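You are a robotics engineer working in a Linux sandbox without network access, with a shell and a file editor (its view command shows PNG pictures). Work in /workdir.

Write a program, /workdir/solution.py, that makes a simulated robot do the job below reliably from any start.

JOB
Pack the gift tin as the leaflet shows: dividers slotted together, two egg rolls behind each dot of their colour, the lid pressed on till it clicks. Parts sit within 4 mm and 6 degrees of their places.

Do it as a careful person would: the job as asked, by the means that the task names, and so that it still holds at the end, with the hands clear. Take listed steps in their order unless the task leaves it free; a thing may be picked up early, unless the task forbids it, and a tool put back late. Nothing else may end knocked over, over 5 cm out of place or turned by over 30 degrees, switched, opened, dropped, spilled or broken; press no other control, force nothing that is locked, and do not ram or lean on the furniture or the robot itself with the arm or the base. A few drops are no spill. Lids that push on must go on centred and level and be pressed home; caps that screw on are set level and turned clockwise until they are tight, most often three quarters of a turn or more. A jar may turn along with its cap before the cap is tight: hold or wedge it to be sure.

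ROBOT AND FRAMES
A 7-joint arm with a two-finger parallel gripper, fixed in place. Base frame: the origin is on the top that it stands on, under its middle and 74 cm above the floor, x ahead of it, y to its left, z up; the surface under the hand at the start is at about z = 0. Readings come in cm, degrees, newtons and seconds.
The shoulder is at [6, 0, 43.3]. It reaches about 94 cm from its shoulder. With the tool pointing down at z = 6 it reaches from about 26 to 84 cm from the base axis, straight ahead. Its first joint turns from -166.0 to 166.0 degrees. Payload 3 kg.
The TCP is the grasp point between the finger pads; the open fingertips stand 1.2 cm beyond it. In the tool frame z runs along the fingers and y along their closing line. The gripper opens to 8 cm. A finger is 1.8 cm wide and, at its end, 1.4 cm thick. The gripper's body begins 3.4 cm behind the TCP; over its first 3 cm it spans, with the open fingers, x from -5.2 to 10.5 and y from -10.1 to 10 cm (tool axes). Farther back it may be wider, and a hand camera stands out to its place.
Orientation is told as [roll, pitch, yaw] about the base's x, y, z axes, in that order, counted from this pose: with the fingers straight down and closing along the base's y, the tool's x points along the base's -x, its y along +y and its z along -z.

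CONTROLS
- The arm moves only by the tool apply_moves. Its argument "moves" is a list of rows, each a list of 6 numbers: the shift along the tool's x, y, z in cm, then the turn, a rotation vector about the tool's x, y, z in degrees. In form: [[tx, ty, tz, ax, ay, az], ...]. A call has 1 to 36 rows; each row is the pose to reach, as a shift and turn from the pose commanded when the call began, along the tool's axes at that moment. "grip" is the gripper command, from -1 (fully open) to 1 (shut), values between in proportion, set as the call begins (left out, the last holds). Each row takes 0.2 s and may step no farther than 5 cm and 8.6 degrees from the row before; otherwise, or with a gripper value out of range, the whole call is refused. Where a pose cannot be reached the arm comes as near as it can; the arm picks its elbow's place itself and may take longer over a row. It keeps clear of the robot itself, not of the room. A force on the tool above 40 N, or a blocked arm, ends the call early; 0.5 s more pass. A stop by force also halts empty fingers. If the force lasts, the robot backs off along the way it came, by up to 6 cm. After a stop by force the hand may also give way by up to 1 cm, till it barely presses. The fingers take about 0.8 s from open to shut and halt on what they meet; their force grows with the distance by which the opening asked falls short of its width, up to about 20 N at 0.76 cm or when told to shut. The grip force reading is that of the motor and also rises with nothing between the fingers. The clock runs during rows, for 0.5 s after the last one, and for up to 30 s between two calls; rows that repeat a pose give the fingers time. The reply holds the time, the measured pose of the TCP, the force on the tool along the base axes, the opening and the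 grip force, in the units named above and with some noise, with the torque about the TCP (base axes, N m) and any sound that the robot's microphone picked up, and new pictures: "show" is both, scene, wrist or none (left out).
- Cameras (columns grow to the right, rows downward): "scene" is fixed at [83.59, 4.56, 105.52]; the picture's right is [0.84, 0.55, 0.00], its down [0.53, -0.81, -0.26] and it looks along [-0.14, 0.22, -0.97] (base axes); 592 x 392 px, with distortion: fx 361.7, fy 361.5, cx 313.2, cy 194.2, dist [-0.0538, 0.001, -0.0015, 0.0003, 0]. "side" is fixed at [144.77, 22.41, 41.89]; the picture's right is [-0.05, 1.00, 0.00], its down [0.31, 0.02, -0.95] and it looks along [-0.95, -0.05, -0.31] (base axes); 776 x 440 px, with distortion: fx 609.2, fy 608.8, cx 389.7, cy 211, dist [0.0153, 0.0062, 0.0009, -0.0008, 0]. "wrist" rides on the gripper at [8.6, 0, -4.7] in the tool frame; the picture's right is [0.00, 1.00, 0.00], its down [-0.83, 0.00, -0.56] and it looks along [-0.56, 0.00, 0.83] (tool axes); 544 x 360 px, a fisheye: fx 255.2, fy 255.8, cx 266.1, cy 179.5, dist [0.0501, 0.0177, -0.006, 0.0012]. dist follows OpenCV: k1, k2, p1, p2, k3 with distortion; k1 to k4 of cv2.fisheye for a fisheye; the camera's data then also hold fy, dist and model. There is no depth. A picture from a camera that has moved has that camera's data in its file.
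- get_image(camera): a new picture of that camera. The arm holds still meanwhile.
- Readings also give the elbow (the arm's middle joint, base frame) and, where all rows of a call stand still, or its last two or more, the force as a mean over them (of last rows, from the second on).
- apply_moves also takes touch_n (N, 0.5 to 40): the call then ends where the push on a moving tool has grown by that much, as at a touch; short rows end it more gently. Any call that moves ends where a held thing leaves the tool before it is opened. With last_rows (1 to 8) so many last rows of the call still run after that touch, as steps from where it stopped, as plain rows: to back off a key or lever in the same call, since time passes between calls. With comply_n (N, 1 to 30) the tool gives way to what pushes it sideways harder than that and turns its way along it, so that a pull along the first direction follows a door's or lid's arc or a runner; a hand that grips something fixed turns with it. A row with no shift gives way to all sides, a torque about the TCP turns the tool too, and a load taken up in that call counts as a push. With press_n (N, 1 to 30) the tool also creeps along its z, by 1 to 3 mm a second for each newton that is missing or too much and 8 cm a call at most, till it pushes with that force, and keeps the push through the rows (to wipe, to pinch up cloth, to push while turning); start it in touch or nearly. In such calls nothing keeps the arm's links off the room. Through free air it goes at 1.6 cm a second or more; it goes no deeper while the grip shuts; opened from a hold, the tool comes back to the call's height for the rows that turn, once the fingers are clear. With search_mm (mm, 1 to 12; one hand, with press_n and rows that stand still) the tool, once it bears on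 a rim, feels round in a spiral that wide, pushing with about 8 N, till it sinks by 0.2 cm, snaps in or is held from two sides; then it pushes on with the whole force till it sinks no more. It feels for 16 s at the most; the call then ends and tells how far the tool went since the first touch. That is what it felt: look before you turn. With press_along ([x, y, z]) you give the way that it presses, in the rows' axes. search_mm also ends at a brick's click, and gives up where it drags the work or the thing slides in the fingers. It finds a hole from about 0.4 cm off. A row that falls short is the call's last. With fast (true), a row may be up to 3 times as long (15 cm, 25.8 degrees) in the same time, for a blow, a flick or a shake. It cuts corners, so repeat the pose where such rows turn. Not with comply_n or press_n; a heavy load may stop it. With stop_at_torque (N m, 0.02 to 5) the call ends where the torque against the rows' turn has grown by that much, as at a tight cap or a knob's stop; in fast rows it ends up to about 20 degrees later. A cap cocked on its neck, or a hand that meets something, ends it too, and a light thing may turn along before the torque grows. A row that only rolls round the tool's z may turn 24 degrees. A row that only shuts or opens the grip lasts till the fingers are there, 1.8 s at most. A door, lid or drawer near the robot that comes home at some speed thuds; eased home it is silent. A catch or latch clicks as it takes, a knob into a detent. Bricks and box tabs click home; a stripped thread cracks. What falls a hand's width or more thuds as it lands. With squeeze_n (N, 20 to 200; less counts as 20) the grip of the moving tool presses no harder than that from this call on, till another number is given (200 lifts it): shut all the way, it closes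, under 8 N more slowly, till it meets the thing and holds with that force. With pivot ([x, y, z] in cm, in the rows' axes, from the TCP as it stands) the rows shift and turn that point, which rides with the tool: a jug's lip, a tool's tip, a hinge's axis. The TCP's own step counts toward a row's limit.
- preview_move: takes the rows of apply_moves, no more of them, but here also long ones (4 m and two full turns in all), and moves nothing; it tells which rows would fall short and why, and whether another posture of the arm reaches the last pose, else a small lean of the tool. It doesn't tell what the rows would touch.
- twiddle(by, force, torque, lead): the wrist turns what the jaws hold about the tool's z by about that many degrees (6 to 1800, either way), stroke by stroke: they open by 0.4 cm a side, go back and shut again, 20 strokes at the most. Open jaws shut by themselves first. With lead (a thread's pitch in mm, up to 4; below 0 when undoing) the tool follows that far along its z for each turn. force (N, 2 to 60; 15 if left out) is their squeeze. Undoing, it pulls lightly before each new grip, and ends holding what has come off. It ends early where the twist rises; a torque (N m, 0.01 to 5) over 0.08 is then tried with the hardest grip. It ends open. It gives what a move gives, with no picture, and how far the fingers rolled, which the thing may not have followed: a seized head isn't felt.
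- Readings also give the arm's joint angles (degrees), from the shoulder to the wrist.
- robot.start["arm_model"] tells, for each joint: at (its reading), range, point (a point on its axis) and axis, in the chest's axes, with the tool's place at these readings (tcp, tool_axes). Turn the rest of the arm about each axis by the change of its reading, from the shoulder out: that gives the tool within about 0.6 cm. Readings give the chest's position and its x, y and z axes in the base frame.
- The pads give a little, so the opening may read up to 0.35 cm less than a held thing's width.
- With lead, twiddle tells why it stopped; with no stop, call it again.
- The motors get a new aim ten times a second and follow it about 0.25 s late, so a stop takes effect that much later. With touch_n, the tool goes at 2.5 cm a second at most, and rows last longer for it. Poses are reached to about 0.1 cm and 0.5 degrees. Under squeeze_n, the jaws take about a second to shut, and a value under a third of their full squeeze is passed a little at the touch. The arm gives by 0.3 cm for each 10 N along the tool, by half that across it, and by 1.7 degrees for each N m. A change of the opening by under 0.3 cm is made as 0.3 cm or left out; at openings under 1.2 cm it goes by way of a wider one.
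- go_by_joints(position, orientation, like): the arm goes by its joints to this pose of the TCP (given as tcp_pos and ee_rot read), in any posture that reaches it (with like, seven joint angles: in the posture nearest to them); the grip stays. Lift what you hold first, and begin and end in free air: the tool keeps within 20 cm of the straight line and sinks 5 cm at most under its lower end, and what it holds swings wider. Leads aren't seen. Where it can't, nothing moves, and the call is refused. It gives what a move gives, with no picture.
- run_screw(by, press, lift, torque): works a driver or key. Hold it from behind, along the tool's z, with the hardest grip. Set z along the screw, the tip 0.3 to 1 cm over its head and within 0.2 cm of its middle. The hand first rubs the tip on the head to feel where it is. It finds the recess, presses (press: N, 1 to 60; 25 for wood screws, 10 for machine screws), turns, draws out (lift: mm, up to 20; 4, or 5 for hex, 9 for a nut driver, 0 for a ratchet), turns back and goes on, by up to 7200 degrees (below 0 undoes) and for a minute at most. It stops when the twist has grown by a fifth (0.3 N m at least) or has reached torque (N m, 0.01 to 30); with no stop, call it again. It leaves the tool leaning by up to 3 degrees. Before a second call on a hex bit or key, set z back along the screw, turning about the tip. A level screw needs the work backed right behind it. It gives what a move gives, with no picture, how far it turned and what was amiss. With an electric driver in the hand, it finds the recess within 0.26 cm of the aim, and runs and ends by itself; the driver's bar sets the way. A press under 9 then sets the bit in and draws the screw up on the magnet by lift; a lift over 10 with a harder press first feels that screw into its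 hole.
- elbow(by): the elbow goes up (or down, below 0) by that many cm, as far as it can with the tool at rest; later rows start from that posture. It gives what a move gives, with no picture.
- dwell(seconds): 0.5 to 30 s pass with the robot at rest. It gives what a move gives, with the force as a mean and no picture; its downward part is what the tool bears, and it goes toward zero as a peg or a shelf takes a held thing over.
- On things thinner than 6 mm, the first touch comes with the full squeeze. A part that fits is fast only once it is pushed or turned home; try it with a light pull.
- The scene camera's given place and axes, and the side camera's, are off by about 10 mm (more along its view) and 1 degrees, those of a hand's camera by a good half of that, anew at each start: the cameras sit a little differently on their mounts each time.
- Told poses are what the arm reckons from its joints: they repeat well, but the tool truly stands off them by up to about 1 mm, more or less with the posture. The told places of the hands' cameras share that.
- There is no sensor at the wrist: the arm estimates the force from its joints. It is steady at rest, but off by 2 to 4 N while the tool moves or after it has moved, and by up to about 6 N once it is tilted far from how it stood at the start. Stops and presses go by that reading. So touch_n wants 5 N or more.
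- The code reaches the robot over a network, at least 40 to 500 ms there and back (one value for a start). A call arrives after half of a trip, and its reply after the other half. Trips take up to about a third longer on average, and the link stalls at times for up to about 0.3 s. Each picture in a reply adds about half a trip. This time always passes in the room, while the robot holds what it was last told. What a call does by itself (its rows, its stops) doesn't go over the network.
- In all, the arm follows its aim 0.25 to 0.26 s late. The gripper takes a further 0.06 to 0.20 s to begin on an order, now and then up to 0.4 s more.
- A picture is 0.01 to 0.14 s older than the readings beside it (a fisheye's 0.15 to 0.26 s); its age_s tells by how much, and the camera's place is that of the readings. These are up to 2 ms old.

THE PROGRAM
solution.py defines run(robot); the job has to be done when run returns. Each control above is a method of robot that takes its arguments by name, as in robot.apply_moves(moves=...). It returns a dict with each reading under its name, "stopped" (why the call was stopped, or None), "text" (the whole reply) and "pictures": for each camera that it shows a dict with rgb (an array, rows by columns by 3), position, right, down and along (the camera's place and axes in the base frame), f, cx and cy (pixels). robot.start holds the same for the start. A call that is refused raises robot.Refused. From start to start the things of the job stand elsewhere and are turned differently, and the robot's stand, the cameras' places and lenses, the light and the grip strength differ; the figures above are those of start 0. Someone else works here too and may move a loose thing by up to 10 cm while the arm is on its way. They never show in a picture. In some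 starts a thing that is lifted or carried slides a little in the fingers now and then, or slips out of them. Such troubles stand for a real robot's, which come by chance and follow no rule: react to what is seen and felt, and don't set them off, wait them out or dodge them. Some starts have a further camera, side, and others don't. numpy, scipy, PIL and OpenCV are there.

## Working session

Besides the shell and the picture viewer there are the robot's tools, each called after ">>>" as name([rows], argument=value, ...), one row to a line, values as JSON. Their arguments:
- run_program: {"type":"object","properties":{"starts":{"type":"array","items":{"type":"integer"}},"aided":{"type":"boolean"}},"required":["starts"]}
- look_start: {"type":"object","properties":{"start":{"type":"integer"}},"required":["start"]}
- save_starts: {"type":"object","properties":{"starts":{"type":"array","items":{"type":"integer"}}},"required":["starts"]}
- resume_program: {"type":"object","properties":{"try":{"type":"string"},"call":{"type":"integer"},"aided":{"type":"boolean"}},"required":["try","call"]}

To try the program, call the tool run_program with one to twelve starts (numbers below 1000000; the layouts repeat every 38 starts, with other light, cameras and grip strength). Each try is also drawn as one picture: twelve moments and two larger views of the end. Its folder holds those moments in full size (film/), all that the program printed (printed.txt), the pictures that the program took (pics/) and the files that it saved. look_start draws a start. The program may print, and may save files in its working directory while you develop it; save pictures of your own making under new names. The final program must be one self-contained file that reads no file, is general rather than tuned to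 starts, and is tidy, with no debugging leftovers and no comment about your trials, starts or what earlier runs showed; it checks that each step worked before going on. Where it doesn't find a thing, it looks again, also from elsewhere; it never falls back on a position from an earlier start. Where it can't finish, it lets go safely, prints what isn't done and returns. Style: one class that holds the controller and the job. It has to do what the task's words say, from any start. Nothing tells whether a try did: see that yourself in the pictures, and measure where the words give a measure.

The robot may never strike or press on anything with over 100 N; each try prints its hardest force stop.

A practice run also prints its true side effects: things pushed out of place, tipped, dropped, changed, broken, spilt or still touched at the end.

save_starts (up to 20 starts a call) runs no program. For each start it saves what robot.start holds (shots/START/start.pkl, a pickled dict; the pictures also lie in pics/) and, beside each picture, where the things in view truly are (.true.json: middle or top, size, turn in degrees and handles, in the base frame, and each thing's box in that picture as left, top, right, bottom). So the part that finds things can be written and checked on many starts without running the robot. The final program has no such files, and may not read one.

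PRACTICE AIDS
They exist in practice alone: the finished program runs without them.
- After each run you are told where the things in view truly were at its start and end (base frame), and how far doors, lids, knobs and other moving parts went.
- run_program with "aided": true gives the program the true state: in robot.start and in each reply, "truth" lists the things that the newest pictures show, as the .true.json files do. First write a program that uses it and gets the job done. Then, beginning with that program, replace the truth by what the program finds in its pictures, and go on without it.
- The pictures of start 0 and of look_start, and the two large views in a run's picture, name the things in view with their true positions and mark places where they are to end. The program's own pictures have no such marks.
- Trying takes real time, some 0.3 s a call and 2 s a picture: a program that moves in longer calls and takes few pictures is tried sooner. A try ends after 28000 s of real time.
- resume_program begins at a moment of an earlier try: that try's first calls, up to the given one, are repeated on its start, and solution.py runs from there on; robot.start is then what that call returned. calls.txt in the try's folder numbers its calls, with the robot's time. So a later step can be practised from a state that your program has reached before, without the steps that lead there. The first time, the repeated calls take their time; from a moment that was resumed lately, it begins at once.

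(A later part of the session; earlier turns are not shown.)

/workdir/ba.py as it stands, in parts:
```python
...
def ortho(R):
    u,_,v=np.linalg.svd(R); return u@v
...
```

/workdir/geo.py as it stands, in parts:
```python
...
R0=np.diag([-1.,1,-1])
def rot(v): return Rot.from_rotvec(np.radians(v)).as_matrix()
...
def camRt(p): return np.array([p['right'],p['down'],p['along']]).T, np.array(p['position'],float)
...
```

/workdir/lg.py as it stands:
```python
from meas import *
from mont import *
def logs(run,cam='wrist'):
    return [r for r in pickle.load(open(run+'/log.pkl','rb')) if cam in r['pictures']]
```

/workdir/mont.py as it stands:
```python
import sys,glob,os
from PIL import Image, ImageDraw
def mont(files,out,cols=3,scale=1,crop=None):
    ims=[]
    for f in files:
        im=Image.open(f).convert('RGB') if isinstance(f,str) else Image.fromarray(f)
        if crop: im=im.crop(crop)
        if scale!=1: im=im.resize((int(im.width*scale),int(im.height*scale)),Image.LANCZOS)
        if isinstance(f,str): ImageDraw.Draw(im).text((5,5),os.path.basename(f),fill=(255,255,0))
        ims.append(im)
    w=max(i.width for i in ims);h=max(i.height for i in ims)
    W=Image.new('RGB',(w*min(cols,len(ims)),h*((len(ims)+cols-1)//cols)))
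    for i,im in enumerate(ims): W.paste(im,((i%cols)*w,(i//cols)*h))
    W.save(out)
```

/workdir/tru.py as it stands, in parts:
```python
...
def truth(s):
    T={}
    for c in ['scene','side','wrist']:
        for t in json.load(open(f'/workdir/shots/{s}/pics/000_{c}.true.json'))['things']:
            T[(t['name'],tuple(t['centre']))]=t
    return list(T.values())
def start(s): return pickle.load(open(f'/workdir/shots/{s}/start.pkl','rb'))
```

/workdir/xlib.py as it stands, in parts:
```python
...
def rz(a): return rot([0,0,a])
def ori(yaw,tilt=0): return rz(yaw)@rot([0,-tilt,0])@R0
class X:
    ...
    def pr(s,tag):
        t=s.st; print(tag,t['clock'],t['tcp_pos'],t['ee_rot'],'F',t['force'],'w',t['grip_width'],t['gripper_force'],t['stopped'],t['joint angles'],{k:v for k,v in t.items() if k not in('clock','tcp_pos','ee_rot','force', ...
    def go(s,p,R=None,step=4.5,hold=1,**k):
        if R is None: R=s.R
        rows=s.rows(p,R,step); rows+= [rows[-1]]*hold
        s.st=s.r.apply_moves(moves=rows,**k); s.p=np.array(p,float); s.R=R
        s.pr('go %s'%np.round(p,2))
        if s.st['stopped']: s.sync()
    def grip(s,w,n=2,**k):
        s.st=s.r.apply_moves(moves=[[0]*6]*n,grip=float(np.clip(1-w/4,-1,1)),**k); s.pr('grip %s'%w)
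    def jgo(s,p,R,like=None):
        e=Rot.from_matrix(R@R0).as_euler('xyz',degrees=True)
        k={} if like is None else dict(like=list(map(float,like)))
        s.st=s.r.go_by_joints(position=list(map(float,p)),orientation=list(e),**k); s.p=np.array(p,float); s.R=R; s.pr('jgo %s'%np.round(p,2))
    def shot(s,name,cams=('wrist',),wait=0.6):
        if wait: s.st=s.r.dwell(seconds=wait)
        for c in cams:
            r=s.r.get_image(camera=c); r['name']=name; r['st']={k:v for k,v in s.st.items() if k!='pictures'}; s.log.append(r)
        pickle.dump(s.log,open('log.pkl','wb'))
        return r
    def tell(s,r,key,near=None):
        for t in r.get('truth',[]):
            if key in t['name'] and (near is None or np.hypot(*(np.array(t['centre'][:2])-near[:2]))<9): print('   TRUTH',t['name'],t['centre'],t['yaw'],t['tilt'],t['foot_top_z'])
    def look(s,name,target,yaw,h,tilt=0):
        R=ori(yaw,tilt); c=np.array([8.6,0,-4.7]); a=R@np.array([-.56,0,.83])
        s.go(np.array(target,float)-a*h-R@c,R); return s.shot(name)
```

View /workdir/v/a.png

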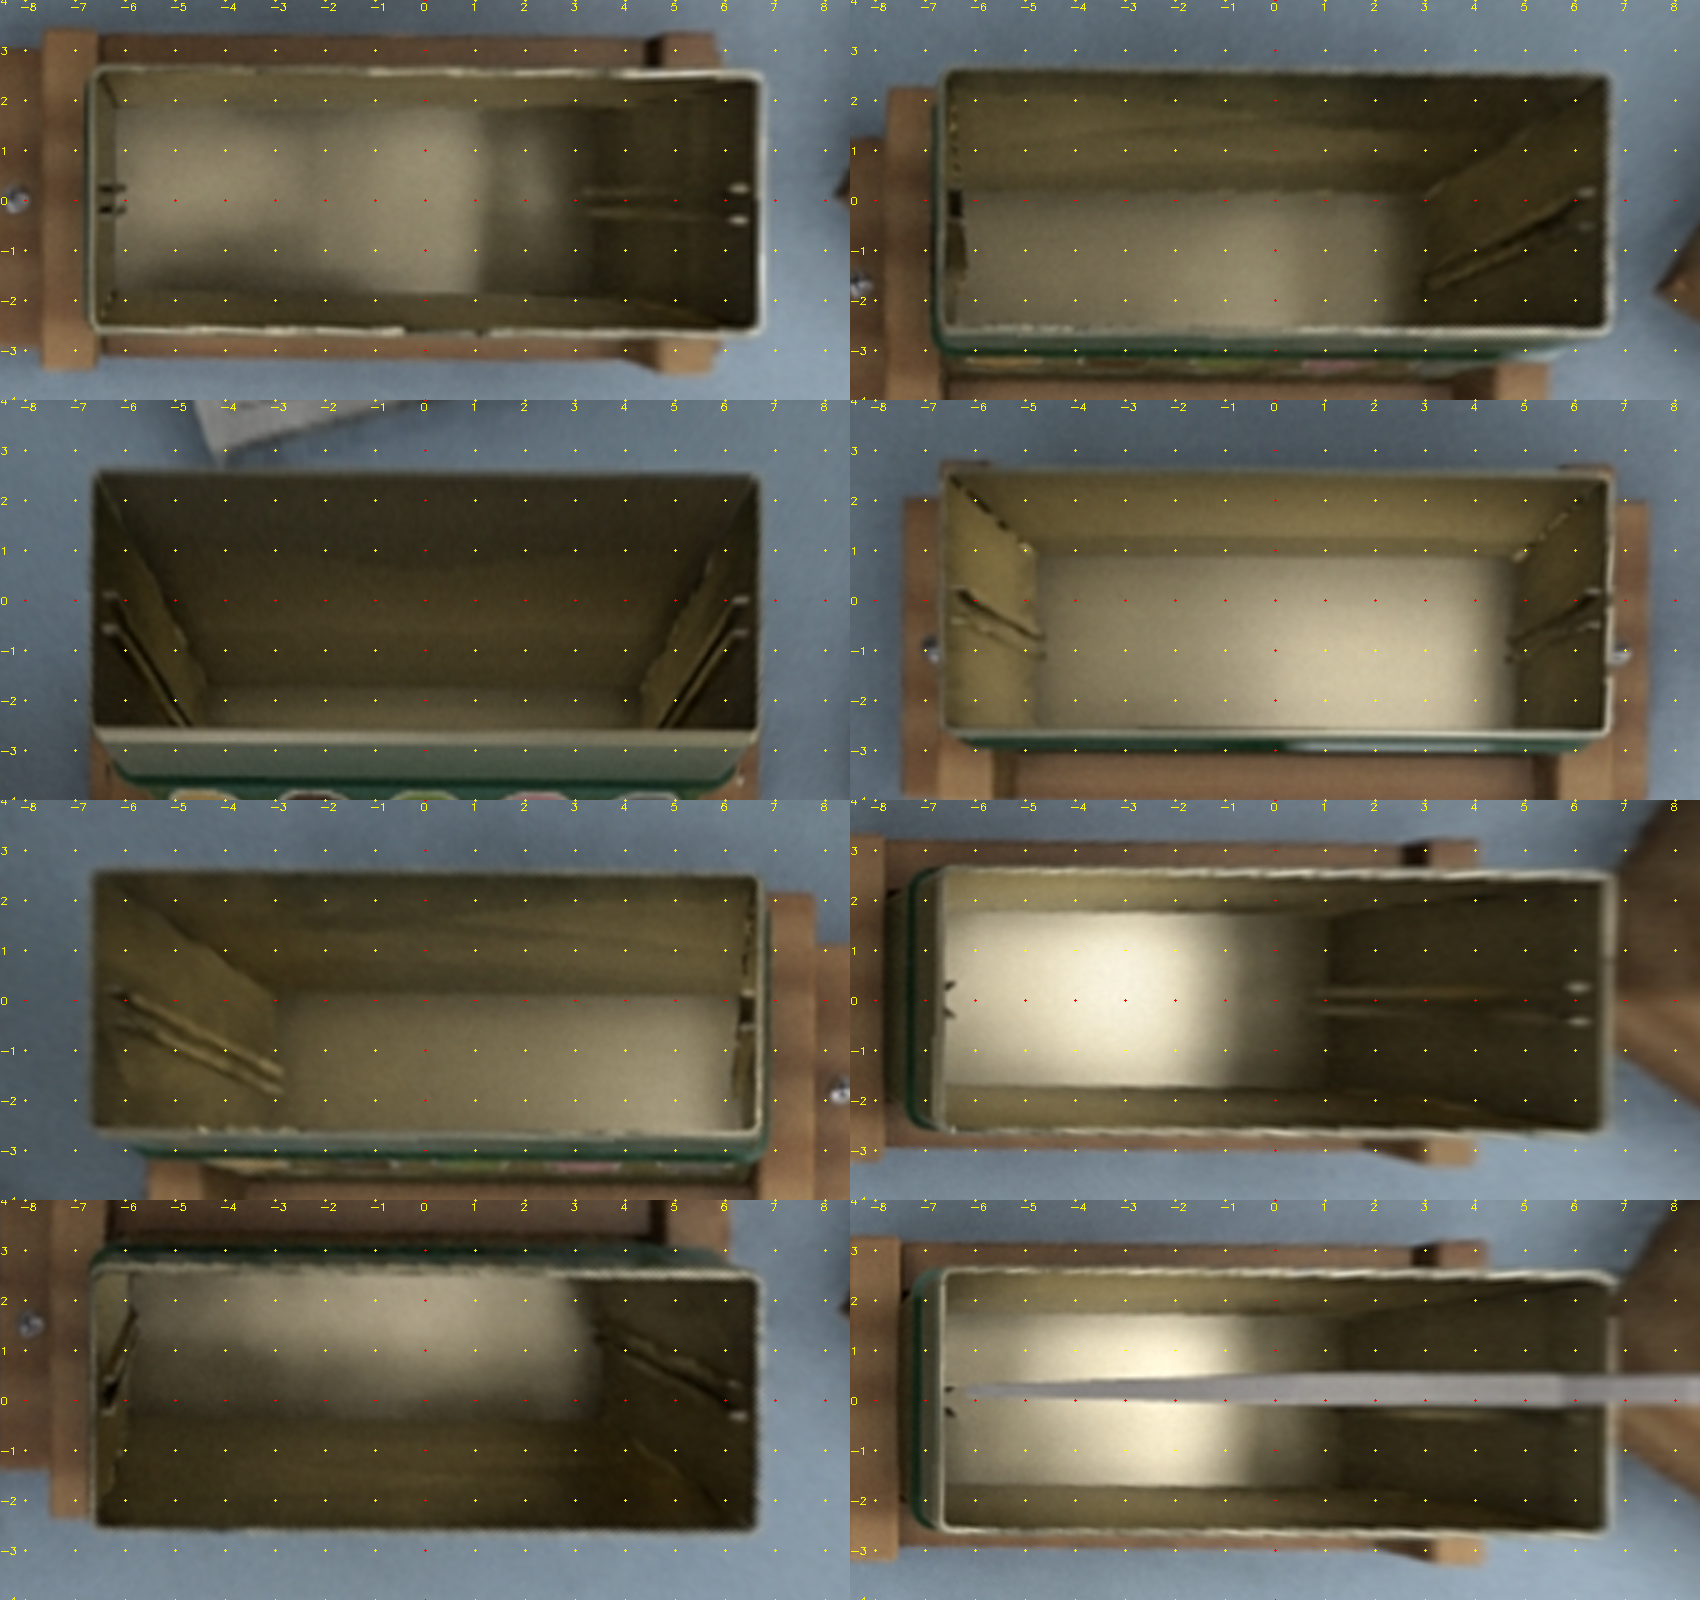

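```bash
cd /workdir; cat > kin.py <<'E'
from geo import *
def fk_model(am,q):
    R=np.eye(3);t=np.zeros(3)
    for pt,ax,a0,a in zip(am['point'],am['axis'],am['at'],q):
        ax=np.array(ax)/np.linalg.norm(ax);Q=rot(ax*(a-a0)); t=t+R@(pt-Q@pt); R=R@Q
    return R@am['tcp']+t+[0,0,43.3], R@np.array(am['tool_axes']).T
def fk(q):
    R=np.eye(3);p=np.array([6,0,43.3]);z=np.array([0,0,1.]);y=np.array([0,1.,0])
    R=R@rot(z*q[0])@rot(y*q[1])@rot(z*q[2]); p=p+R@[8.25,0,31.6]
    R=R@rot(y*q[3]); p=p+R@[-8.25,0,38.4]
    R=R@rot(z*q[4])@rot(y*q[5]); p=p+R@[-8.8,0,20.7]
    R=R@rot(z*q[6])
    return p,R
E
python3 - <<'E'
from lg import *; from kin import *; from tru import *
am=start(0)['arm_model']
print(fk(am['at']),am['tcp'],am['tool_axes'])
L=logs('runs/005_start0')
for r in L[:36:2]:
    p=r['pictures']['wrist']; R,t=camRt(p); Rt=Rot.from_euler('xyz',r['st']['ee_rot'],degrees=True).as_matrix()@R0
    Rc=np.array([[0,-.8269,-.5624],[1,0,0],[0,-.5624,.8269]])
    pk,Rk=fk(r['st']['joint angles'])
    print(r['name'],(Rt.T@(t-r['st']['tcp_pos'])).round(2),Rot.from_matrix(ortho(Rt.T@R@Rc.T)).as_rotvec(degrees=True).round(2),'| fk',(pk-r['st']['tcp_pos']).round(2),Rot.from_matrix(Rk@Rt.T).as_rotvec(degrees=True).round(2),(Rk.T@(t-pk)).round(2),Rot.from_matrix(ortho(Rk.T@R@Rc.T)).as_rotvec(degrees=True).round(2))
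E
```

```text
(array([54.16299287, -3.88456497, 35.22928451]), array([[-9.99999973e-01, -1.24372769e-04, -1.98749303e-04],
       [-1.24479941e-04,  9.99999847e-01,  5.39309965e-04],
       [ 1.98682197e-04,  5.39334691e-04, -9.99999835e-01]])) [54.17, -3.89, -8.07] [[-1.0, -0.0001, 0.0002], [-0.0001, 1.0, 0.0005], [-0.0002, 0.0005, -1.0]]
tin [ 8.57  0.09 -4.74] [-0.11  0.03 -0.08] | fk [ 0.02 -0.01  0.01] [ 0.06 -0.09  0.01] [ 8.57  0.1  -4.73] [-0.06  0.11 -0.05]
tin [ 8.52 -0.02 -4.71] [-0.03 -0.11 -0.03] | fk [ 0.03 -0.    0.03] [ 0.07 -0.03 -0.12] [ 8.51 -0.01 -4.69] [-0.06 -0.04 -0.15]
tin [ 8.54 -0.07 -4.76] [ 0.09 -0.06 -0.11] | fk [ 0.03 -0.04  0.  ] [-0.03 -0.06  0.02] [ 8.5  -0.08 -4.76] [ 0.07 -0.12 -0.09]
tin [ 8.64  0.08 -4.69] [ 0.04  0.09 -0.06] | fk [-0.01  0.02  0.03] [-0.   -0.02  0.04] [ 8.61  0.07 -4.68] [ 0.05  0.1  -0.02]
atL [ 8.65  0.08 -4.73] [-0.01  0.11 -0.03] | fk [-0.03  0.01  0.03] [-0.03 -0.02  0.02] [ 8.62  0.09 -4.71] [-0.02  0.14 -0.02]
heldL [ 8.63  0.06 -4.73] [-0.    0.1  -0.06] | fk [-0.05 -0.03 -0.03] [-0.11  0.1   0.06] [ 8.61  0.11 -4.76] [-0.15  0.08 -0.01]
inL [ 8.56  0.1  -4.73] [-0.11  0.04 -0.03] | fk [ 0.06 -0.03  0.07] [ 0.03 -0.1  -0.08] [ 8.61  0.12 -4.69] [-0.08  0.15 -0.11]
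tinL [ 8.51  0.02 -4.74] [-0.06 -0.07 -0.05] | fk [-0.01 -0.01  0.02] [-0.01 -0.03  0.01] [ 8.5   0.01 -4.72] [-0.1  -0.08 -0.04]
preS [ 8.52  0.01 -4.73] [-0.11 -0.05 -0.11] | fk [-0.03 -0.04 -0.03] [-0.    0.05 -0.01] [ 8.47  0.01 -4.76] [-0.08 -0.08 -0.12]
gripS [ 8.5   0.05 -4.71] [-0.08 -0.05 -0.1 ] | fk [ 0.05 -0.03  0.01] [ 0.01 -0.06 -0.11] [ 8.5   0.09 -4.71] [-0.13 -0.01 -0.21]
hoverS [ 8.51  0.03 -4.71] [-0.12 -0.08 -0.03] | fk [-0.02 -0.03 -0.01] [-0.02  0.03 -0.01] [ 8.48  0.01 -4.71] [-0.09 -0.1  -0.04]
doneS [ 8.48 -0.   -4.74] [-0.06 -0.07 -0.03] | fk [ 0.01 -0.   -0.02] [-0.02  0.03 -0.03] [ 8.48 -0.   -4.76] [-0.03 -0.1  -0.06]
preS [ 8.55  0.01 -4.75] [-0.13 -0.02 -0.04] | fk [-0.01 -0.05  0.  ] [-0.01  0.03 -0.07] [ 8.51  0.02 -4.74] [-0.1  -0.04 -0.11]
gripS [ 8.55  0.   -4.76] [-0.13 -0.02 -0.05] | fk [ 0.   -0.05  0.01] [-0.01  0.04  0.03] [ 8.51  0.04 -4.74] [-0.1  -0.04 -0.02]
hoverS [ 8.5   0.01 -4.75] [-0.04 -0.08 -0.08] | fk [-0.04  0.06  0.01] [ 0.05 -0.03  0.05] [ 8.55 -0.03 -4.75] [-0.08 -0.03 -0.02]
doneS [ 8.52 -0.01 -4.7 ] [-0.04 -0.08 -0.06] | fk [-0.1   0.07 -0.03] [0.04 0.05 0.07] [ 8.59 -0.1  -4.74] [ 0.01 -0.04  0.01]
preR [ 8.61  0.08 -4.73] [-0.07  0.06 -0.04] | fk [ 0.03 -0.01  0.07] [ 0.02 -0.09 -0.08] [ 8.63  0.07 -4.67] [-0.    0.13 -0.12]
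gripR [ 8.62  0.07 -4.72] [-0.06  0.08 -0.04] | fk [-0.01 -0.01 -0.04] [ 0.04 -0.   -0.04] [ 8.62  0.08 -4.76] [-0.02  0.06 -0.08]
```

```bash
cd /workdir; python3 - <<'E'
from lg import *; from kin import *; from tru import *
A=[]
for s in range(38):
    d=start(s); p=d['pictures']['wrist']; R,t=camRt(p); am=d['arm_model']; Rt=ortho(np.array(am['tool_axes']).T)
    Rc=np.array([[0,-.8269,-.5624],[1,0,0],[0,-.5624,.8269]])
    A.append(np.r_[Rt.T@(t-d['tcp_pos']),Rot.from_matrix(ortho(Rt.T@R@Rc.T)).as_rotvec(degrees=True),np.hypot(*d['tcp_pos'][:2])])
A=np.array(A);print(A.mean(0).round(3),A.std(0).round(3)); print(A[:12].round(2))
# rigid layout of the dividers
Q=[]
for s in range(38):
    T=truth(s);S=np.array([t['centre'][:2] for t in T if t['name']=='short divider']);L=[t for t in T if t['name']=='long divider'][0]
    c=S.mean(0);v=np.array(L['centre'][:2])-c; u=np.linalg.svd(S-c)[2][0]
    if np.cross(u,v)<0:u=-u
    R=np.array([u,[-u[1],u[0]]]);q=(S-c)@R.T;q=q[np.argsort(q[:,0])];Q.append(np.r_[q.ravel(),R@v])
Q=np.array(Q);print(Q.mean(0).round(3),Q.std(0).round(3))
E
```

```text
[ 8.5770e+00  0.0000e+00 -4.7220e+00 -5.0000e-03 -1.0000e-03  8.0000e-03
  4.9154e+01] [0.067 0.062 0.053 0.05  0.052 0.057 4.385]
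[[ 8.580e+00  9.000e-02 -4.730e+00 -1.000e-01  6.000e-02 -5.000e-02
   5.432e+01]
 [ 8.490e+00  3.000e-02 -4.760e+00  0.000e+00 -1.000e-02  5.000e-02
   4.850e+01]
 [ 8.560e+00  8.000e-02 -4.730e+00  3.000e-02 -2.000e-02  3.000e-02
   5.600e+01]
 [ 8.630e+00 -7.000e-02 -4.750e+00  6.000e-02 -3.000e-02 -5.000e-02
   4.850e+01]
 [ 8.530e+00 -4.000e-02 -4.750e+00 -4.000e-02  2.000e-02  2.000e-02
   5.115e+01]
 [ 8.600e+00 -1.000e-01 -4.720e+00  1.000e-02 -3.000e-02 -7.000e-02
   4.848e+01]
 [ 8.560e+00  5.000e-02 -4.720e+00  1.000e-01 -1.000e-02  0.000e+00
   4.776e+01]
 [ 8.600e+00  6.000e-02 -4.720e+00  7.000e-02 -2.000e-02 -2.000e-02
   4.844e+01]
 [ 8.670e+00  5.000e-02 -4.730e+00  6.000e-02  6.000e-02  1.000e-02
   5.028e+01]
 [ 8.530e+00  7.000e-02 -4.720e+00 -3.000e-02  7.000e-02 -2.000e-02
   5.597e+01]
 [ 8.500e+00  5.000e-02 -4.740e+00 -1.000e-02  8.000e-02 -0.000e+00
   4.849e+01]
 [ 8.590e+00  8.000e-02 -4.750e+00 -3.000e-02  1.000e-02  5.000e-02
   5.529e+01]]
[-6.307e+00 -1.000e-03 -2.096e+00  0.000e+00  2.109e+00  3.000e-03
  6.295e+00 -2.000e-03  6.000e-03  8.503e+00] [0.03  0.015 0.023 0.021 0.02  0.024 0.027 0.016 0.047 0.028]<stdin>:13: DeprecationWarning: Arrays of 2-dimensional vectors are deprecated. Use arrays of 3-dimensional vectors instead. (deprecated in NumPy 2.0)
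```

```bash
cd /workdir; cat >> xlib.py <<'E'
    def told(s):
        return np.array(s.st['tcp_pos'],float),Rot.from_euler('xyz',s.st['ee_rot'],degrees=True).as_matrix()@R0
    def tie(s,name,cams=('wrist',)):
        r=s.shot(name,cams,wait=0); p=s.log[-len(cams)]['pictures']['wrist']
        u,_,v=np.linalg.svd(np.array([p['right'],p['down'],p['along']]).T); R=u@v@np.array([[0,-.8269,-.5624],[1,0,0],[0,-.5624,.8269]]).T
        t=p['position']-R@[8.58,0,-4.72]; tp,tR=s.told(); s.dp=t-tp; s.dR=R@tR.T
        return r
    def now(s):
        tp,tR=s.told(); return tp+s.dp,s.dR@tR
    def fine(s,p,R,**k):
        a,A=s.now(); d=np.array(p)-a
        s.go(s.p+d,Rot.from_matrix(R@A.T@s.R).as_matrix(),**k); a,A=s.now()
        print('     err',(a-p).round(2),Rot.from_matrix(A@R.T).as_rotvec(degrees=True).round(2))
E
sed -i "s/if s.st\['stopped'\]: s.sync()/if s.st['stopped'] or 'out of reach' in s.st['text']: s.sync()/; s/'chest axes','torque','arm_model')/'chest axes','torque','arm_model','mean force') and 'joints allow' not in k/" xlib.py
cat xlib.py > solution.py; cat >> solution.py <<'E'
def run(robot):
    x=X(robot); up=np.array([0,0,1.])
    tin=np.array([52.97,26.96,0]); ty=-0.2; Rt=rz(ty)
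    def like(p,yaw,q2=10,q4=140):
        az=np.degrees(np.arctan2(p[1],p[0]-6)); return [az,q2,0,q4,0,30,az-yaw]
    def fly(p,yaw,tilt=0): x.jgo(p,ori(yaw,tilt),like(p,yaw))
    def put(c,R,hover,zs,key):
        x.go(c+up*(hover+1.5),R,step=2); r=x.tie('hover',('wrist','side')); x.tell(r,key,tin)
        x.fine(c+up*(hover+.7),R,step=.4); x.fine(c+up*hover,R,step=.4)
        for z in zs:
            x.fine(c+up*z,R,step=0.4,touch_n=5)
            if x.st['stopped']: break
        r=x.shot('in',wait=0); x.tell(r,key,tin)
    L=np.array([33.8,22.7,0]); R=ori(-33); x.grip(2.4); fly(L+up*16,-33)
    x.go(L+up*8.3,R,step=2); x.grip(0,squeeze_n=20); x.go(L+up*19,R,step=2)
    fly(tin+up*20,ty); R=ori(ty)
    put(tin,R,15.1,(14.3,13.3,11,8.8,8.2),'long')
    x.grip(1.3); x.go(tin+up*16,R,step=2); r=x.shot('doneL'); x.tell(r,'long')
    t=tin+up*7
    x.look('tinL',t,90,18,-10); x.look('tinL',t,45,18,-10)
    S=[(np.array(a),b) for a,b in (([34.4,12.1,0],0),([30.9,14.4,0],25),([27.4,16.75,0],25),([23.9,19.05,0],40))]
    for k,(s,tilt) in enumerate(S):
        R=ori(57,-tilt); x.go([x.p[0],x.p[1],22],x.R); x.grip(2.0); fly(s+up*16,57,-tilt); x.shot('preS'); x.go(s+up*8.5,R,step=2); x.shot('atS',('wrist','side'))
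        x.grip(0); x.go(s+up*19,R,step=2); r=x.shot('heldS'); x.tell(r,'short',s)
        c=tin+Rt@[(-1.5+k)*2.64,0,0]; R=ori(90+ty,-tilt); fly(c+up*21,90+ty,-tilt)
        put(c,R,16.6,(15.5,14,12,10.7),'short')
        x.grip(1.3); x.go(c+up*16,R,step=2); r=x.shot('doneS'); x.tell(r,'short',tin)
        if k==0:
            x.grip(0); x.go(c+up*12.2,R,step=2);  x.go(c+up*9.8,R,step=0.3,touch_n=8); x.go(c+up*16,R,step=2); r=x.shot('pushS'); x.tell(r,'divider',tin)
    x.look('tinS',t,90,18,-10); x.look('tinS',t,45,18,-10); x.look('tinS',t,0,18,-20)
    for k,(s,tilt) in enumerate([(np.array([74.7,25.1,0]),0),(np.array([70.9,27.6,0]),0),(np.array([89.2,22,0]),28)]):
        yaw=-33 if k<2 else 15-180+360*0
        if k==2: tilt=-tilt
        R=ori(yaw,tilt); x.go([x.p[0],x.p[1],22],x.R); x.grip(3.4)
        if k<2: fly(s+up*16,yaw)
        else: x.jgo(s+up*16,R,[15,70,0,40,0,50,-180])
        x.shot('preR'); x.go(s+up*8.8,R,step=2); x.shot('atR',('wrist','side'))
        if k!=1: x.grip(0)
        else:
            x.grip(2.3); x.grip(2.0-0.05);x.grip(1.6)
        r=x.shot('gripR'); x.tell(r,'roll',s); x.go(s+up*20,R,step=2); r=x.shot('heldR'); x.tell(r,'roll',s)
        c=tin+Rt@[-5.25+2.63*k,1.3,0]
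        if k<2: R=ori(ty); fly(c+up*21,ty)
        else: R=ori(180,tilt); x.jgo(c+up*21,R,[30,30,0,110,0,0,-150])
        put(c,R,17.6,(16,14,11.3),'roll')
        x.grip(3); x.go(c+up*18,R,step=2); r=x.shot('doneR'); x.tell(r,'roll',tin)
    s=np.array([25.5,36,0]); R=ori(0); x.grip(8); x.go([x.p[0],x.p[1],24],x.R); fly(s+up*16,0); x.go(s+[0,0,9],R); x.shot('preD'); x.go(s+[0,0,2.9],R,step=2); x.shot('atD')
    x.grip(0); x.shot('gripD'); x.go(s+[0,0,20],R,step=2); r=x.shot('heldD'); x.tell(r,'lid')
    R=ori(ty); fly(tin+up*20,ty); put(tin,R,13.2,(12,11),'lid')
    for z in (10.5,10,9.6,9.3,9.0,8.7,8.4,8.1):
        x.fine(tin+[0,0,z],R,step=0.2,touch_n=30); r=x.shot('inD',wait=0); x.tell(r,'lid')
        if x.st['force'][2]>25: break
    x.grip(8); x.go(tin+[0,0,20],R,step=2); r=x.shot('doneD',('wrist','side')); x.tell(r,'lid')
E
```

```text
(no output)
```

>>> run_program(starts=[0], aided=true)

```text
start 0: the program ran to its end; ended at 317 s after 288 calls; force stops 0; side effects: gt roll1 broken; gt roll7 broken; picture: runs/006_start0/film.png
truly, at the start (base frame, cm): long divider middle [33.8, 22.7, 5.1], turned -33.0 degrees; short divider middle [23.9, 19.1, 5.1], turned 57.0 degrees; short divider middle [27.4, 16.8, 5.1], turned 57.0 degrees; short divider middle [30.9, 14.4, 5.1], turned 57.0 degrees; short divider middle [34.4, 12.1, 5.1], turned 57.0 degrees; plain egg roll middle [81.6, 27.1, 5.1], turned -124.0 degrees; plain egg roll middle [74.7, 25.1, 5.1], turned -77.0 degrees; cocoa egg roll middle [86.3, 17.5, 5.1], turned -30.0 degrees; cocoa egg roll middle [73.9, 32.2, 5.1], turned 17.0 degrees; green tea egg roll middle [70.9, 27.6, 5.1], turned 64.0 degrees; green tea egg roll middle [85.4, 24.5, 5.1], turned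 111.0 degrees; strawberry egg roll middle [78.6, 22.6, 5.1], turned 158.0 degrees; strawberry egg roll middle [89.2, 22.0, 5.1], turned -155.0 degrees; black sesame egg roll middle [77.7, 29.6, 5.1], turned -108.0 degrees; black sesame egg roll middle [82.4, 20.0, 5.1], turned -61.0 degrees; gift tin lid middle [25.5, 36.0, 2.2], turned 0.0 degrees
truly, at the end (base frame, cm): plain egg roll middle [81.6, 27.1, 5.1], turned -123.0 degrees; cocoa egg roll middle [86.3, 17.5, 5.1], turned -29.0 degrees; cocoa egg roll middle [74.0, 32.2, 5.1], turned 19.0 degrees; green tea egg roll middle [85.4, 24.5, 5.1], turned 112.0 degrees; strawberry egg roll middle [78.6, 22.6, 5.1], turned 159.0 degrees; black sesame egg roll middle [77.7, 29.6, 5.1], turned -108.0 degrees; black sesame egg roll middle [82.4, 20.0, 5.1], turned -60.0 degrees; gift tin lid middle [53.1, 26.9, 8.4], turned 0.0 degrees; gift tin middle [53.1, 26.9, 4.5], turned 0.0 degrees; leaflet middle [63.7, 52.4, 13.3], turned 16.0 degrees; divider rack middle [31.1, 18.5, 1.7], turned -33.0 degrees; cooling block middle [80.1, 24.8, 2.0], turned -33.0 degrees
  0.03] [ 0.07 -0.02  0.07]
   TRUTH gift tin lid [53.0, 26.8, 10.3] 0.0 0 [8.1, 12.5]
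go [52.97 26.83 10.46] 300.6 [52.92, 26.86, 10.53] [-0.3, 0.3, -0.7] F [0.9, -0.2, -0.9] w 5.87 19.5 None [30.8, 34.5, -0.8, 125.8, 1.1, 20.2, 29.7] {}
     err [-0.03 -0.01  0.03] [-0.23  0.38 -0.42]
   TRUTH gift tin lid [53.0, 26.8, 9.8] -1.0 0 [7.6, 12.0]
go [53.   26.85  9.92] 302.1 [52.99, 26.83, 9.97] [0.0, -0.1, -0.2] F [-0.7, 0.5, -1.0] w 5.87 20.5 None [30.6, 35.4, -0.7, 125.7, 1.0, 18.9, 29.2] {}
     err [ 0.04 -0.04 -0.03] [ 0.07 -0.02  0.07]
   TRUTH gift tin lid [53.0, 26.8, 9.2] 0.0 0 [7.1, 11.4]
go [52.96 26.89  9.55] 303.5 [52.96, 26.84, 9.54] [0.0, -0.1, -0.2] F [0.0, -0.1, -1.0] w 5.87 20.2 None [30.6, 36.0, -0.7, 125.5, 1.0, 18.5, 29.2] {}
     err [ 0.01 -0.03 -0.06] [ 0.07 -0.02  0.07]
   TRUTH gift tin lid [53.0, 26.8, 8.8] 0.0 0 [6.6, 11.0]
go [52.94 26.92  9.31] 304.8 [52.91, 26.94, 9.29] [0.0, -0.1, -0.2] F [0.2, -0.8, -0.5] w 5.87 19.7 None [30.7, 36.4, -0.7, 125.3, 1.0, 18.2, 29.3] {}
     err [-0.04  0.07 -0.01] [ 0.07 -0.02  0.07]
   TRUTH gift tin lid [53.0, 26.9, 8.6] 0.0 0 [6.4, 10.7]
go [52.98 26.86  9.01] 306.2 [53.01, 26.88, 9.22] [-0.2, 0.0, -0.2] F [-2.1, -1.3, 4.1] w 5.87 20.1 None [30.8, 36.6, -0.8, 125.1, 0.9, 18.4, 29.4] {}
     err [0.06 0.01 0.22] [-0.13  0.08  0.07]
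   TRUTH gift tin lid [53.1, 26.9, 8.5] 0.0 0 [6.3, 10.6]
go [52.92 26.85  8.49] 307.8 [53.04, 26.91, 9.19] [-0.3, -0.3, -0.2] F [-5.2, -2.9, 15.4] w 5.87 19.9 None [31.0, 36.7, -1.0, 125.1, 0.8, 18.2, 29.6] {}
     err [0.09 0.04 0.49] [-0.23 -0.22  0.07]
   TRUTH gift tin lid [53.1, 26.9, 8.4] 0.0 0 [6.3, 10.6]
go [52.83 26.81  7.7 ] 309.5 [53.11, 26.93, 8.7] [0.1, -0.5, -0.1] F [-1.7, -3.4, 20.5] w 5.88 19.9 None [30.6, 37.5, -0.7, 124.9, 0.9, 17.2, 29.2] {'heard': 'snap'}
     err [0.16 0.06 0.3 ] [ 0.17 -0.42  0.17]
   TRUTH gift tin lid [53.1, 26.9, 8.4] 0.0 0 [6.2, 10.5]
go [52.67 26.75  7.09] 311.3 [53.08, 26.91, 8.19] [-0.1, -0.3, -0.3] F [0.2, -1.6, 21.1] w 5.87 19.6 None [30.8, 38.2, -0.8, 124.4, 1.0, 17.2, 29.5] {}
     err [0.13 0.04 0.09] [-0.03 -0.22 -0.03]
   TRUTH gift tin lid [53.1, 26.9, 8.3] 0.0 0 [6.2, 10.5]
grip 8 313.7 [53.08, 26.9, 8.2] [-0.1, -0.3, -0.3] F [0.0, -0.8, -0.6] w 7.97 0.0 None [30.7, 38.2, -0.8, 124.4, 1.0, 17.2, 29.5] {}
go [52.97 26.96 20.  ] 315.9 [53.01, 26.95, 20.03] [0.1, 0.0, -0.1] F [0.3, -0.1, -0.4] w 7.97 0.0 None [30.6, 21.0, -0.7, 129.0, 0.7, 30.0, 29.4] {}
   TRUTH gift tin lid [53.1, 26.9, 8.4] 0.0 0 [6.2, 10.5]
```

```bash
cd /workdir; cat > sh.py <<'E'
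import sys,re
t=open(sys.argv[1]+'/printed.txt').read().splitlines()
for l in t:
    if l.startswith('go') or l.startswith('grip') or l.startswith('jgo'):
        if not l.startswith('jgo'): l=re.sub(r' \[[-\d\., ]{30,}\] ',' ',l)
        l=l.replace(' None','').replace(' {}','').replace('the force on the tool changed by as much as was asked; the commanded pose now lies on the row\'s line, as far along as the tool got','touch')
    print(l[:230])
E
python3 sh.py runs/006_start0 > v/p.txt; grep -n "" v/p.txt | sed -n '1,62p' | cut -d: -f2-; echo ...; grep -n "TRUTH short divider \[5\|TRUTH short divider \[4\|heard\|stopped\|reach" v/p.txt | sed -n '8,60p'
```

```text
grip 2.4 1.4 [54.19, -3.88, 35.23] [0.0, 0.0, 0.0] F [0.0, 0.0, 0.0] w 2.39 0.0
jgo [33.8 22.7 16. ] 3.7 [33.74, 22.69, 15.98] [0.1, -0.2, -33.1] F [0.8, 0.4, -0.4] w 2.39 0.0 [53.7, 8.9, -11.6, 162.3, 10.4, 9.0, 65.0]
go [33.8 22.7  8.3] 5.3 [33.79, 22.72, 8.29] [0.1, -0.1, -33.0] F [-0.4, 0.6, -0.2] w 2.39 0.0
grip 0 6.7 [33.79, 22.71, 8.29] [0.1, -0.1, -33.0] F [-0.3, 0.6, -0.1] w 0.17 20.2
go [33.8 22.7 19. ] 8.6 [33.8, 22.68, 18.98] [0.0, -0.1, -33.0] F [-0.1, 1.2, 0.2] w 0.17 20.1
jgo [52.97 26.96 20.  ] 10.4 [53.0, 26.96, 20.01] [0.1, -0.2, -0.3] F [1.1, -0.1, -0.3] w 0.17 20.1 [30.8, 21.0, -0.9, 129.1, 0.6, 29.7, 29.8]
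go [52.97 26.96 16.6 ] 11.6 [52.99, 26.95, 16.63] [0.1, -0.2, -0.4] F [1.1, 0.2, 0.6] w 0.17 19.6
   TRUTH long divider [53.0, 27.0, 13.4] 0.0 0 [9.5, 17.3]
go [52.94 26.86 15.74] 13.3 [52.96, 26.88, 15.76] [-0.2, 0.2, -0.3] F [0.5, -0.5, 0.1] w 0.17 19.8
     err [-0.    0.03 -0.01] [-0.15  0.3   0.01]
go [52.94 26.83 15.06] 14.5 [52.98, 26.86, 15.08] [0.1, -0.2, -0.3] F [0.1, -0.2, -1.1] w 0.17 19.8
     err [0.02 0.01 0.01] [ 0.15 -0.1   0.01]
go [52.92 26.83 14.25] 15.8 [52.93, 26.82, 14.24] [0.1, -0.2, -0.3] F [0.9, 0.1, -0.7] w 0.17 20.7
     err [-0.03 -0.03 -0.03] [ 0.15 -0.1   0.01]
go [52.96 26.86 13.29] 17.2 [52.92, 26.82, 13.27] [-0.2, 0.2, -0.3] F [0.4, -0.5, -0.1] w 0.17 20.0
     err [-0.04 -0.03 -0.  ] [-0.15  0.3   0.01]
go [53.   26.89 10.99] 19.2 [52.97, 26.89, 10.96] [0.0, -0.2, -0.3] F [0.6, -0.2, -0.6] w 0.17 20.6
     err [ 0.01  0.04 -0.01] [ 0.05 -0.1   0.01]
go [52.99 26.85  8.81] 21.2 [52.94, 26.88, 8.77] [0.0, -0.2, -0.3] F [0.0, 0.0, -0.1] w 0.17 20.1
     err [-0.02  0.03 -0.  ] [ 0.05 -0.1   0.01]
go [53.01 26.82  8.21] 22.3 [53.02, 26.79, 8.6] [0.0, -0.2, -0.4] F [0.6, 0.5, 0.7] w 0.17 19.7 stopped in row 3: touch {'stopped in row 3': "touch"}
     err [ 0.06 -0.06  0.43] [ 0.05 -0.1  -0.09]
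   TRUTH long divider [53.1, 26.8, 5.4] 0.0 0 [1.5, 9.2]
grip 1.3 23.6 [53.02, 26.79, 8.59] [0.0, -0.1, -0.4] F [0.6, 0.6, -0.2] w 1.27 0.1
go [52.97 26.96 16.  ] 25.1 [53.01, 26.92, 15.93] [0.0, -0.2, -0.3] F [0.4, 1.4, -0.9] w 1.27 0.1
   TRUTH long divider [53.1, 26.8, 5.4] 0.0 0 [1.5, 9.2]
go [52.97 27.28 17.34] 29.6 [52.99, 27.27, 17.32] [0.0, 10.0, 89.9] F [0.6, -0.6, 0.1] w 1.27 0.1
go [53.2  27.19 17.34] 32.8 [53.22, 27.15, 17.35] [0.0, 10.3, 45.1] F [-1.3, 0.3, -1.4] w 1.27 0.0
go [53.2  27.19 22.  ] 35.3 [53.23, 27.16, 21.99] [-0.1, 10.1, 45.1] F [0.3, 0.8, -1.0] w 1.27 0.0
grip 2.0 36.5 [53.24, 27.16, 21.98] [-0.1, 10.1, 45.1] F [0.2, 0.8, -1.1] w 1.97 0.0
jgo [34.4 12.1 16. ] 38.6 [34.36, 12.11, 16.03] [0.1, -0.4, 57.0] F [0.2, -0.1, -1.2] w 1.97 0.0 [50.6, 4.6, -21.5, 170.4, 21.3, 5.4, -49.0]
go [34.4 12.1  8.5] 41.5 [34.41, 12.08, 8.46] [0.1, 0.0, 56.9] F [-0.3, 0.4, -0.4] w 1.97 0.0
grip 0 44.2 [34.41, 12.08, 8.48] [0.1, 0.0, 56.9] F [-0.2, 0.4, -0.4] w 0.14 20.0
go [34.4 12.1 19. ] 46.3 [34.33, 12.07, 18.99] [0.2, 0.0, 56.9] F [-0.3, -1.1, -1.2] w 0.14 20.0
   TRUTH short divider [27.4, 16.7, 5.1] 57.0 0 [1.2, 8.9]
   TRUTH short divider [30.9, 14.4, 5.1] 57.0 0 [1.2, 8.9]
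   TRUTH short divider [34.4, 12.1, 15.5] 57.0 0 [11.7, 19.4]
jgo [49.01 26.97 21.  ] 49.7 [48.99, 26.98, 20.98] [-0.2, 0.1, 89.7] F [0.5, 0.8, 0.0] w 0.14 19.9 [31.5, 15.6, 0.6, 136.1, -0.7, 28.3, -57.0]
go [49.01 26.97 18.1 ] 50.9 [49.04, 26.97, 18.08] [-0.2, 0.1, 89.6] F [0.4, 0.6, -0.3] w 0.14 20.4
   TRUTH short divider [49.0, 27.0, 14.6] 90.0 0 [10.8, 18.5]
go [49.   26.85 17.3 ] 52.5 [49.04, 26.85, 17.27] [0.0, -0.1, 90.0] F [0.6, 1.0, 1.0] w 0.14 20.1
     err [ 0.01  0.   -0.01] [0.16 0.06 0.29]
go [48.99 26.85 16.6 ] 53.7 [49.02, 26.87, 16.64] [0.0, -0.1, 89.5] F [0.6, 0.0, -0.2] w 0.14 20.1
     err [-0.01  0.02  0.06] [ 0.16  0.06 -0.21]
go [49.01 26.83 15.44] 55.0 [49.02, 26.86, 15.45] [-0.2, 0.4, 90.0] F [0.7, -0.3, -0.2] w 0.14 20.1
     err [-0.01  0.01 -0.03] [-0.34 -0.14  0.29]
go [49.02 26.81 13.96] 56.6 [48.96, 26.83, 14.01] [0.1, -0.1, 89.5] F [0.7, 0.0, -0.5] w 0.14 20.0
     err [-0.07 -0.02  0.03] [ 0.16  0.16 -0.21]
go [49.09 26.83 11.93] 58.7 [49.04, 26.86, 11.95] [0.1, -0.1, 89.5] F [0.2, -0.5, 0.7] w 0.14 20.6
     err [ 0.01  0.01 -0.03] [ 0.16  0.16 -0.21]
go [49.08 26.82 10.66] 60.3 [49.06, 26.81, 10.72] [-0.2, 0.3, 90.0] F [-0.1, -0.1, -0.7] w 0.14 19.7
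     err [ 0.03 -0.04  0.04] [-0.24 -0.14  0.29]
   TRUTH short divider [49.1, 26.8, 7.3] 90.0 0 [3.4, 11.1]
grip 1.3 61.5 [49.06, 26.81, 10.72] [-0.2, 0.3, 90.0] F [-0.1, -0.1, -0.6] w 1.25 0.1
go [49.01 26.97 16.  ] 62.9 [48.97, 26.98, 16.08] [0.0, -0.1, 90.0] F [-0.2, -0.1, 0.2] w 1.25 0.0
   TRUTH short divider [49.1, 26.7, 5.4] 90.0 0 [1.5, 9.2]
grip 0 65.4 [48.98, 26.97, 16.06] [0.0, -0.1, 90.0] F [-0.2, -0.1, 0.3] w 0.0 15.9
go [49.01 26.97 12.2 ] 66.5 [48.95, 26.99, 12.21] [0.0, -0.1, 90.0] F [1.0, -0.4, 0.0] w 0.0 15.1
go [49.01 26.97  9.8 ] 68.8 [49.01, 27.02, 10.42] [0.0, -0.1, 90.0] F [-0.6, 0.4, 0.0] w 0.0 15.9 stopped in row 8: touch {'stopped in row 8': "touch"}
go [49.01 26.97 16.  ] 70.2 [48.97, 26.93, 16.0] [-0.1, -0.2, 89.5] F [0.2, -0.6, -0.2] w 0.0 15.5
   TRUTH long divider [53.1, 26.7, 5.4] 0.0 0 [1.5, 9.2]
   TRUTH short divider [49.1, 26.7, 5.4] 90.0 0 [1.5, 9.2]
...
75:   TRUTH short divider [49.1, 26.7, 5.4] 90.0 0 [1.5, 9.2]
86:go [51.64 26.9  10.66] 96.8 [51.65, 26.87, 10.67] [0.0, 25.1, 89.6] F [1.2, -0.8, 1.9] w 0.17 19.8 stopped in row 5: touch {'stopped in row 5': "touch"}
88:   TRUTH short divider [51.7, 26.9, 7.2] 90.0 0 [3.4, 11.1]
89:   TRUTH short divider [49.1, 26.9, 5.4] 90.0 0 [1.5, 9.2]
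92:   TRUTH short divider [51.8, 26.9, 5.4] 91.0 0 [1.5, 9.2]
93:   TRUTH short divider [49.1, 26.9, 5.4] 90.0 0 [1.5, 9.2]
104:   TRUTH short divider [54.3, 26.9, 14.6] 90.0 0 [10.8, 18.5]
105:   TRUTH short divider [51.8, 26.9, 5.4] 91.0 0 [1.5, 9.2]
106:   TRUTH short divider [49.1, 26.9, 5.4] 90.0 0 [1.5, 9.2]
119:   TRUTH short divider [54.3, 26.8, 7.2] 89.0 0 [3.3, 11.0]
120:   TRUTH short divider [51.7, 26.8, 5.4] 91.0 0 [1.5, 9.2]
121:   TRUTH short divider [49.0, 26.8, 5.4] 89.0 0 [1.5, 9.2]
124:   TRUTH short divider [54.3, 26.8, 5.4] 90.0 1 [1.5, 9.2]
125:   TRUTH short divider [51.7, 26.8, 5.4] 91.0 0 [1.5, 9.2]
126:   TRUTH short divider [49.0, 26.8, 5.4] 89.0 0 [1.5, 9.2]
136:   TRUTH short divider [56.9, 26.9, 14.6] 90.0 0 [10.8, 18.5]
137:   TRUTH short divider [54.3, 26.8, 5.4] 90.0 1 [1.5, 9.2]
138:   TRUTH short divider [51.7, 26.8, 5.4] 91.0 0 [1.5, 9.2]
139:   TRUTH short divider [49.0, 26.8, 5.4] 89.0 0 [1.5, 9.2]
152:   TRUTH short divider [56.9, 26.8, 7.3] 90.0 0 [3.4, 11.2]
153:   TRUTH short divider [54.3, 26.8, 5.4] 90.0 0 [1.5, 9.2]
154:   TRUTH short divider [51.7, 26.8, 5.4] 91.0 0 [1.5, 9.2]
155:   TRUTH short divider [49.0, 26.8, 5.4] 89.0 0 [1.5, 9.2]
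158:   TRUTH short divider [57.0, 26.8, 5.4] 90.0 0 [1.5, 9.2]
159:   TRUTH short divider [54.3, 26.8, 5.4] 90.0 0 [1.5, 9.2]
160:   TRUTH short divider [51.7, 26.8, 5.4] 91.0 0 [1.5, 9.2]
161:   TRUTH short divider [49.0, 26.8, 5.4] 89.0 0 [1.5, 9.2]
309:go [52.83 26.81  7.7 ] 309.5 [53.11, 26.93, 8.7] [0.1, -0.5, -0.1] F [-1.7, -3.4, 20.5] w 5.88 19.9 {'heard': 'snap'}
```

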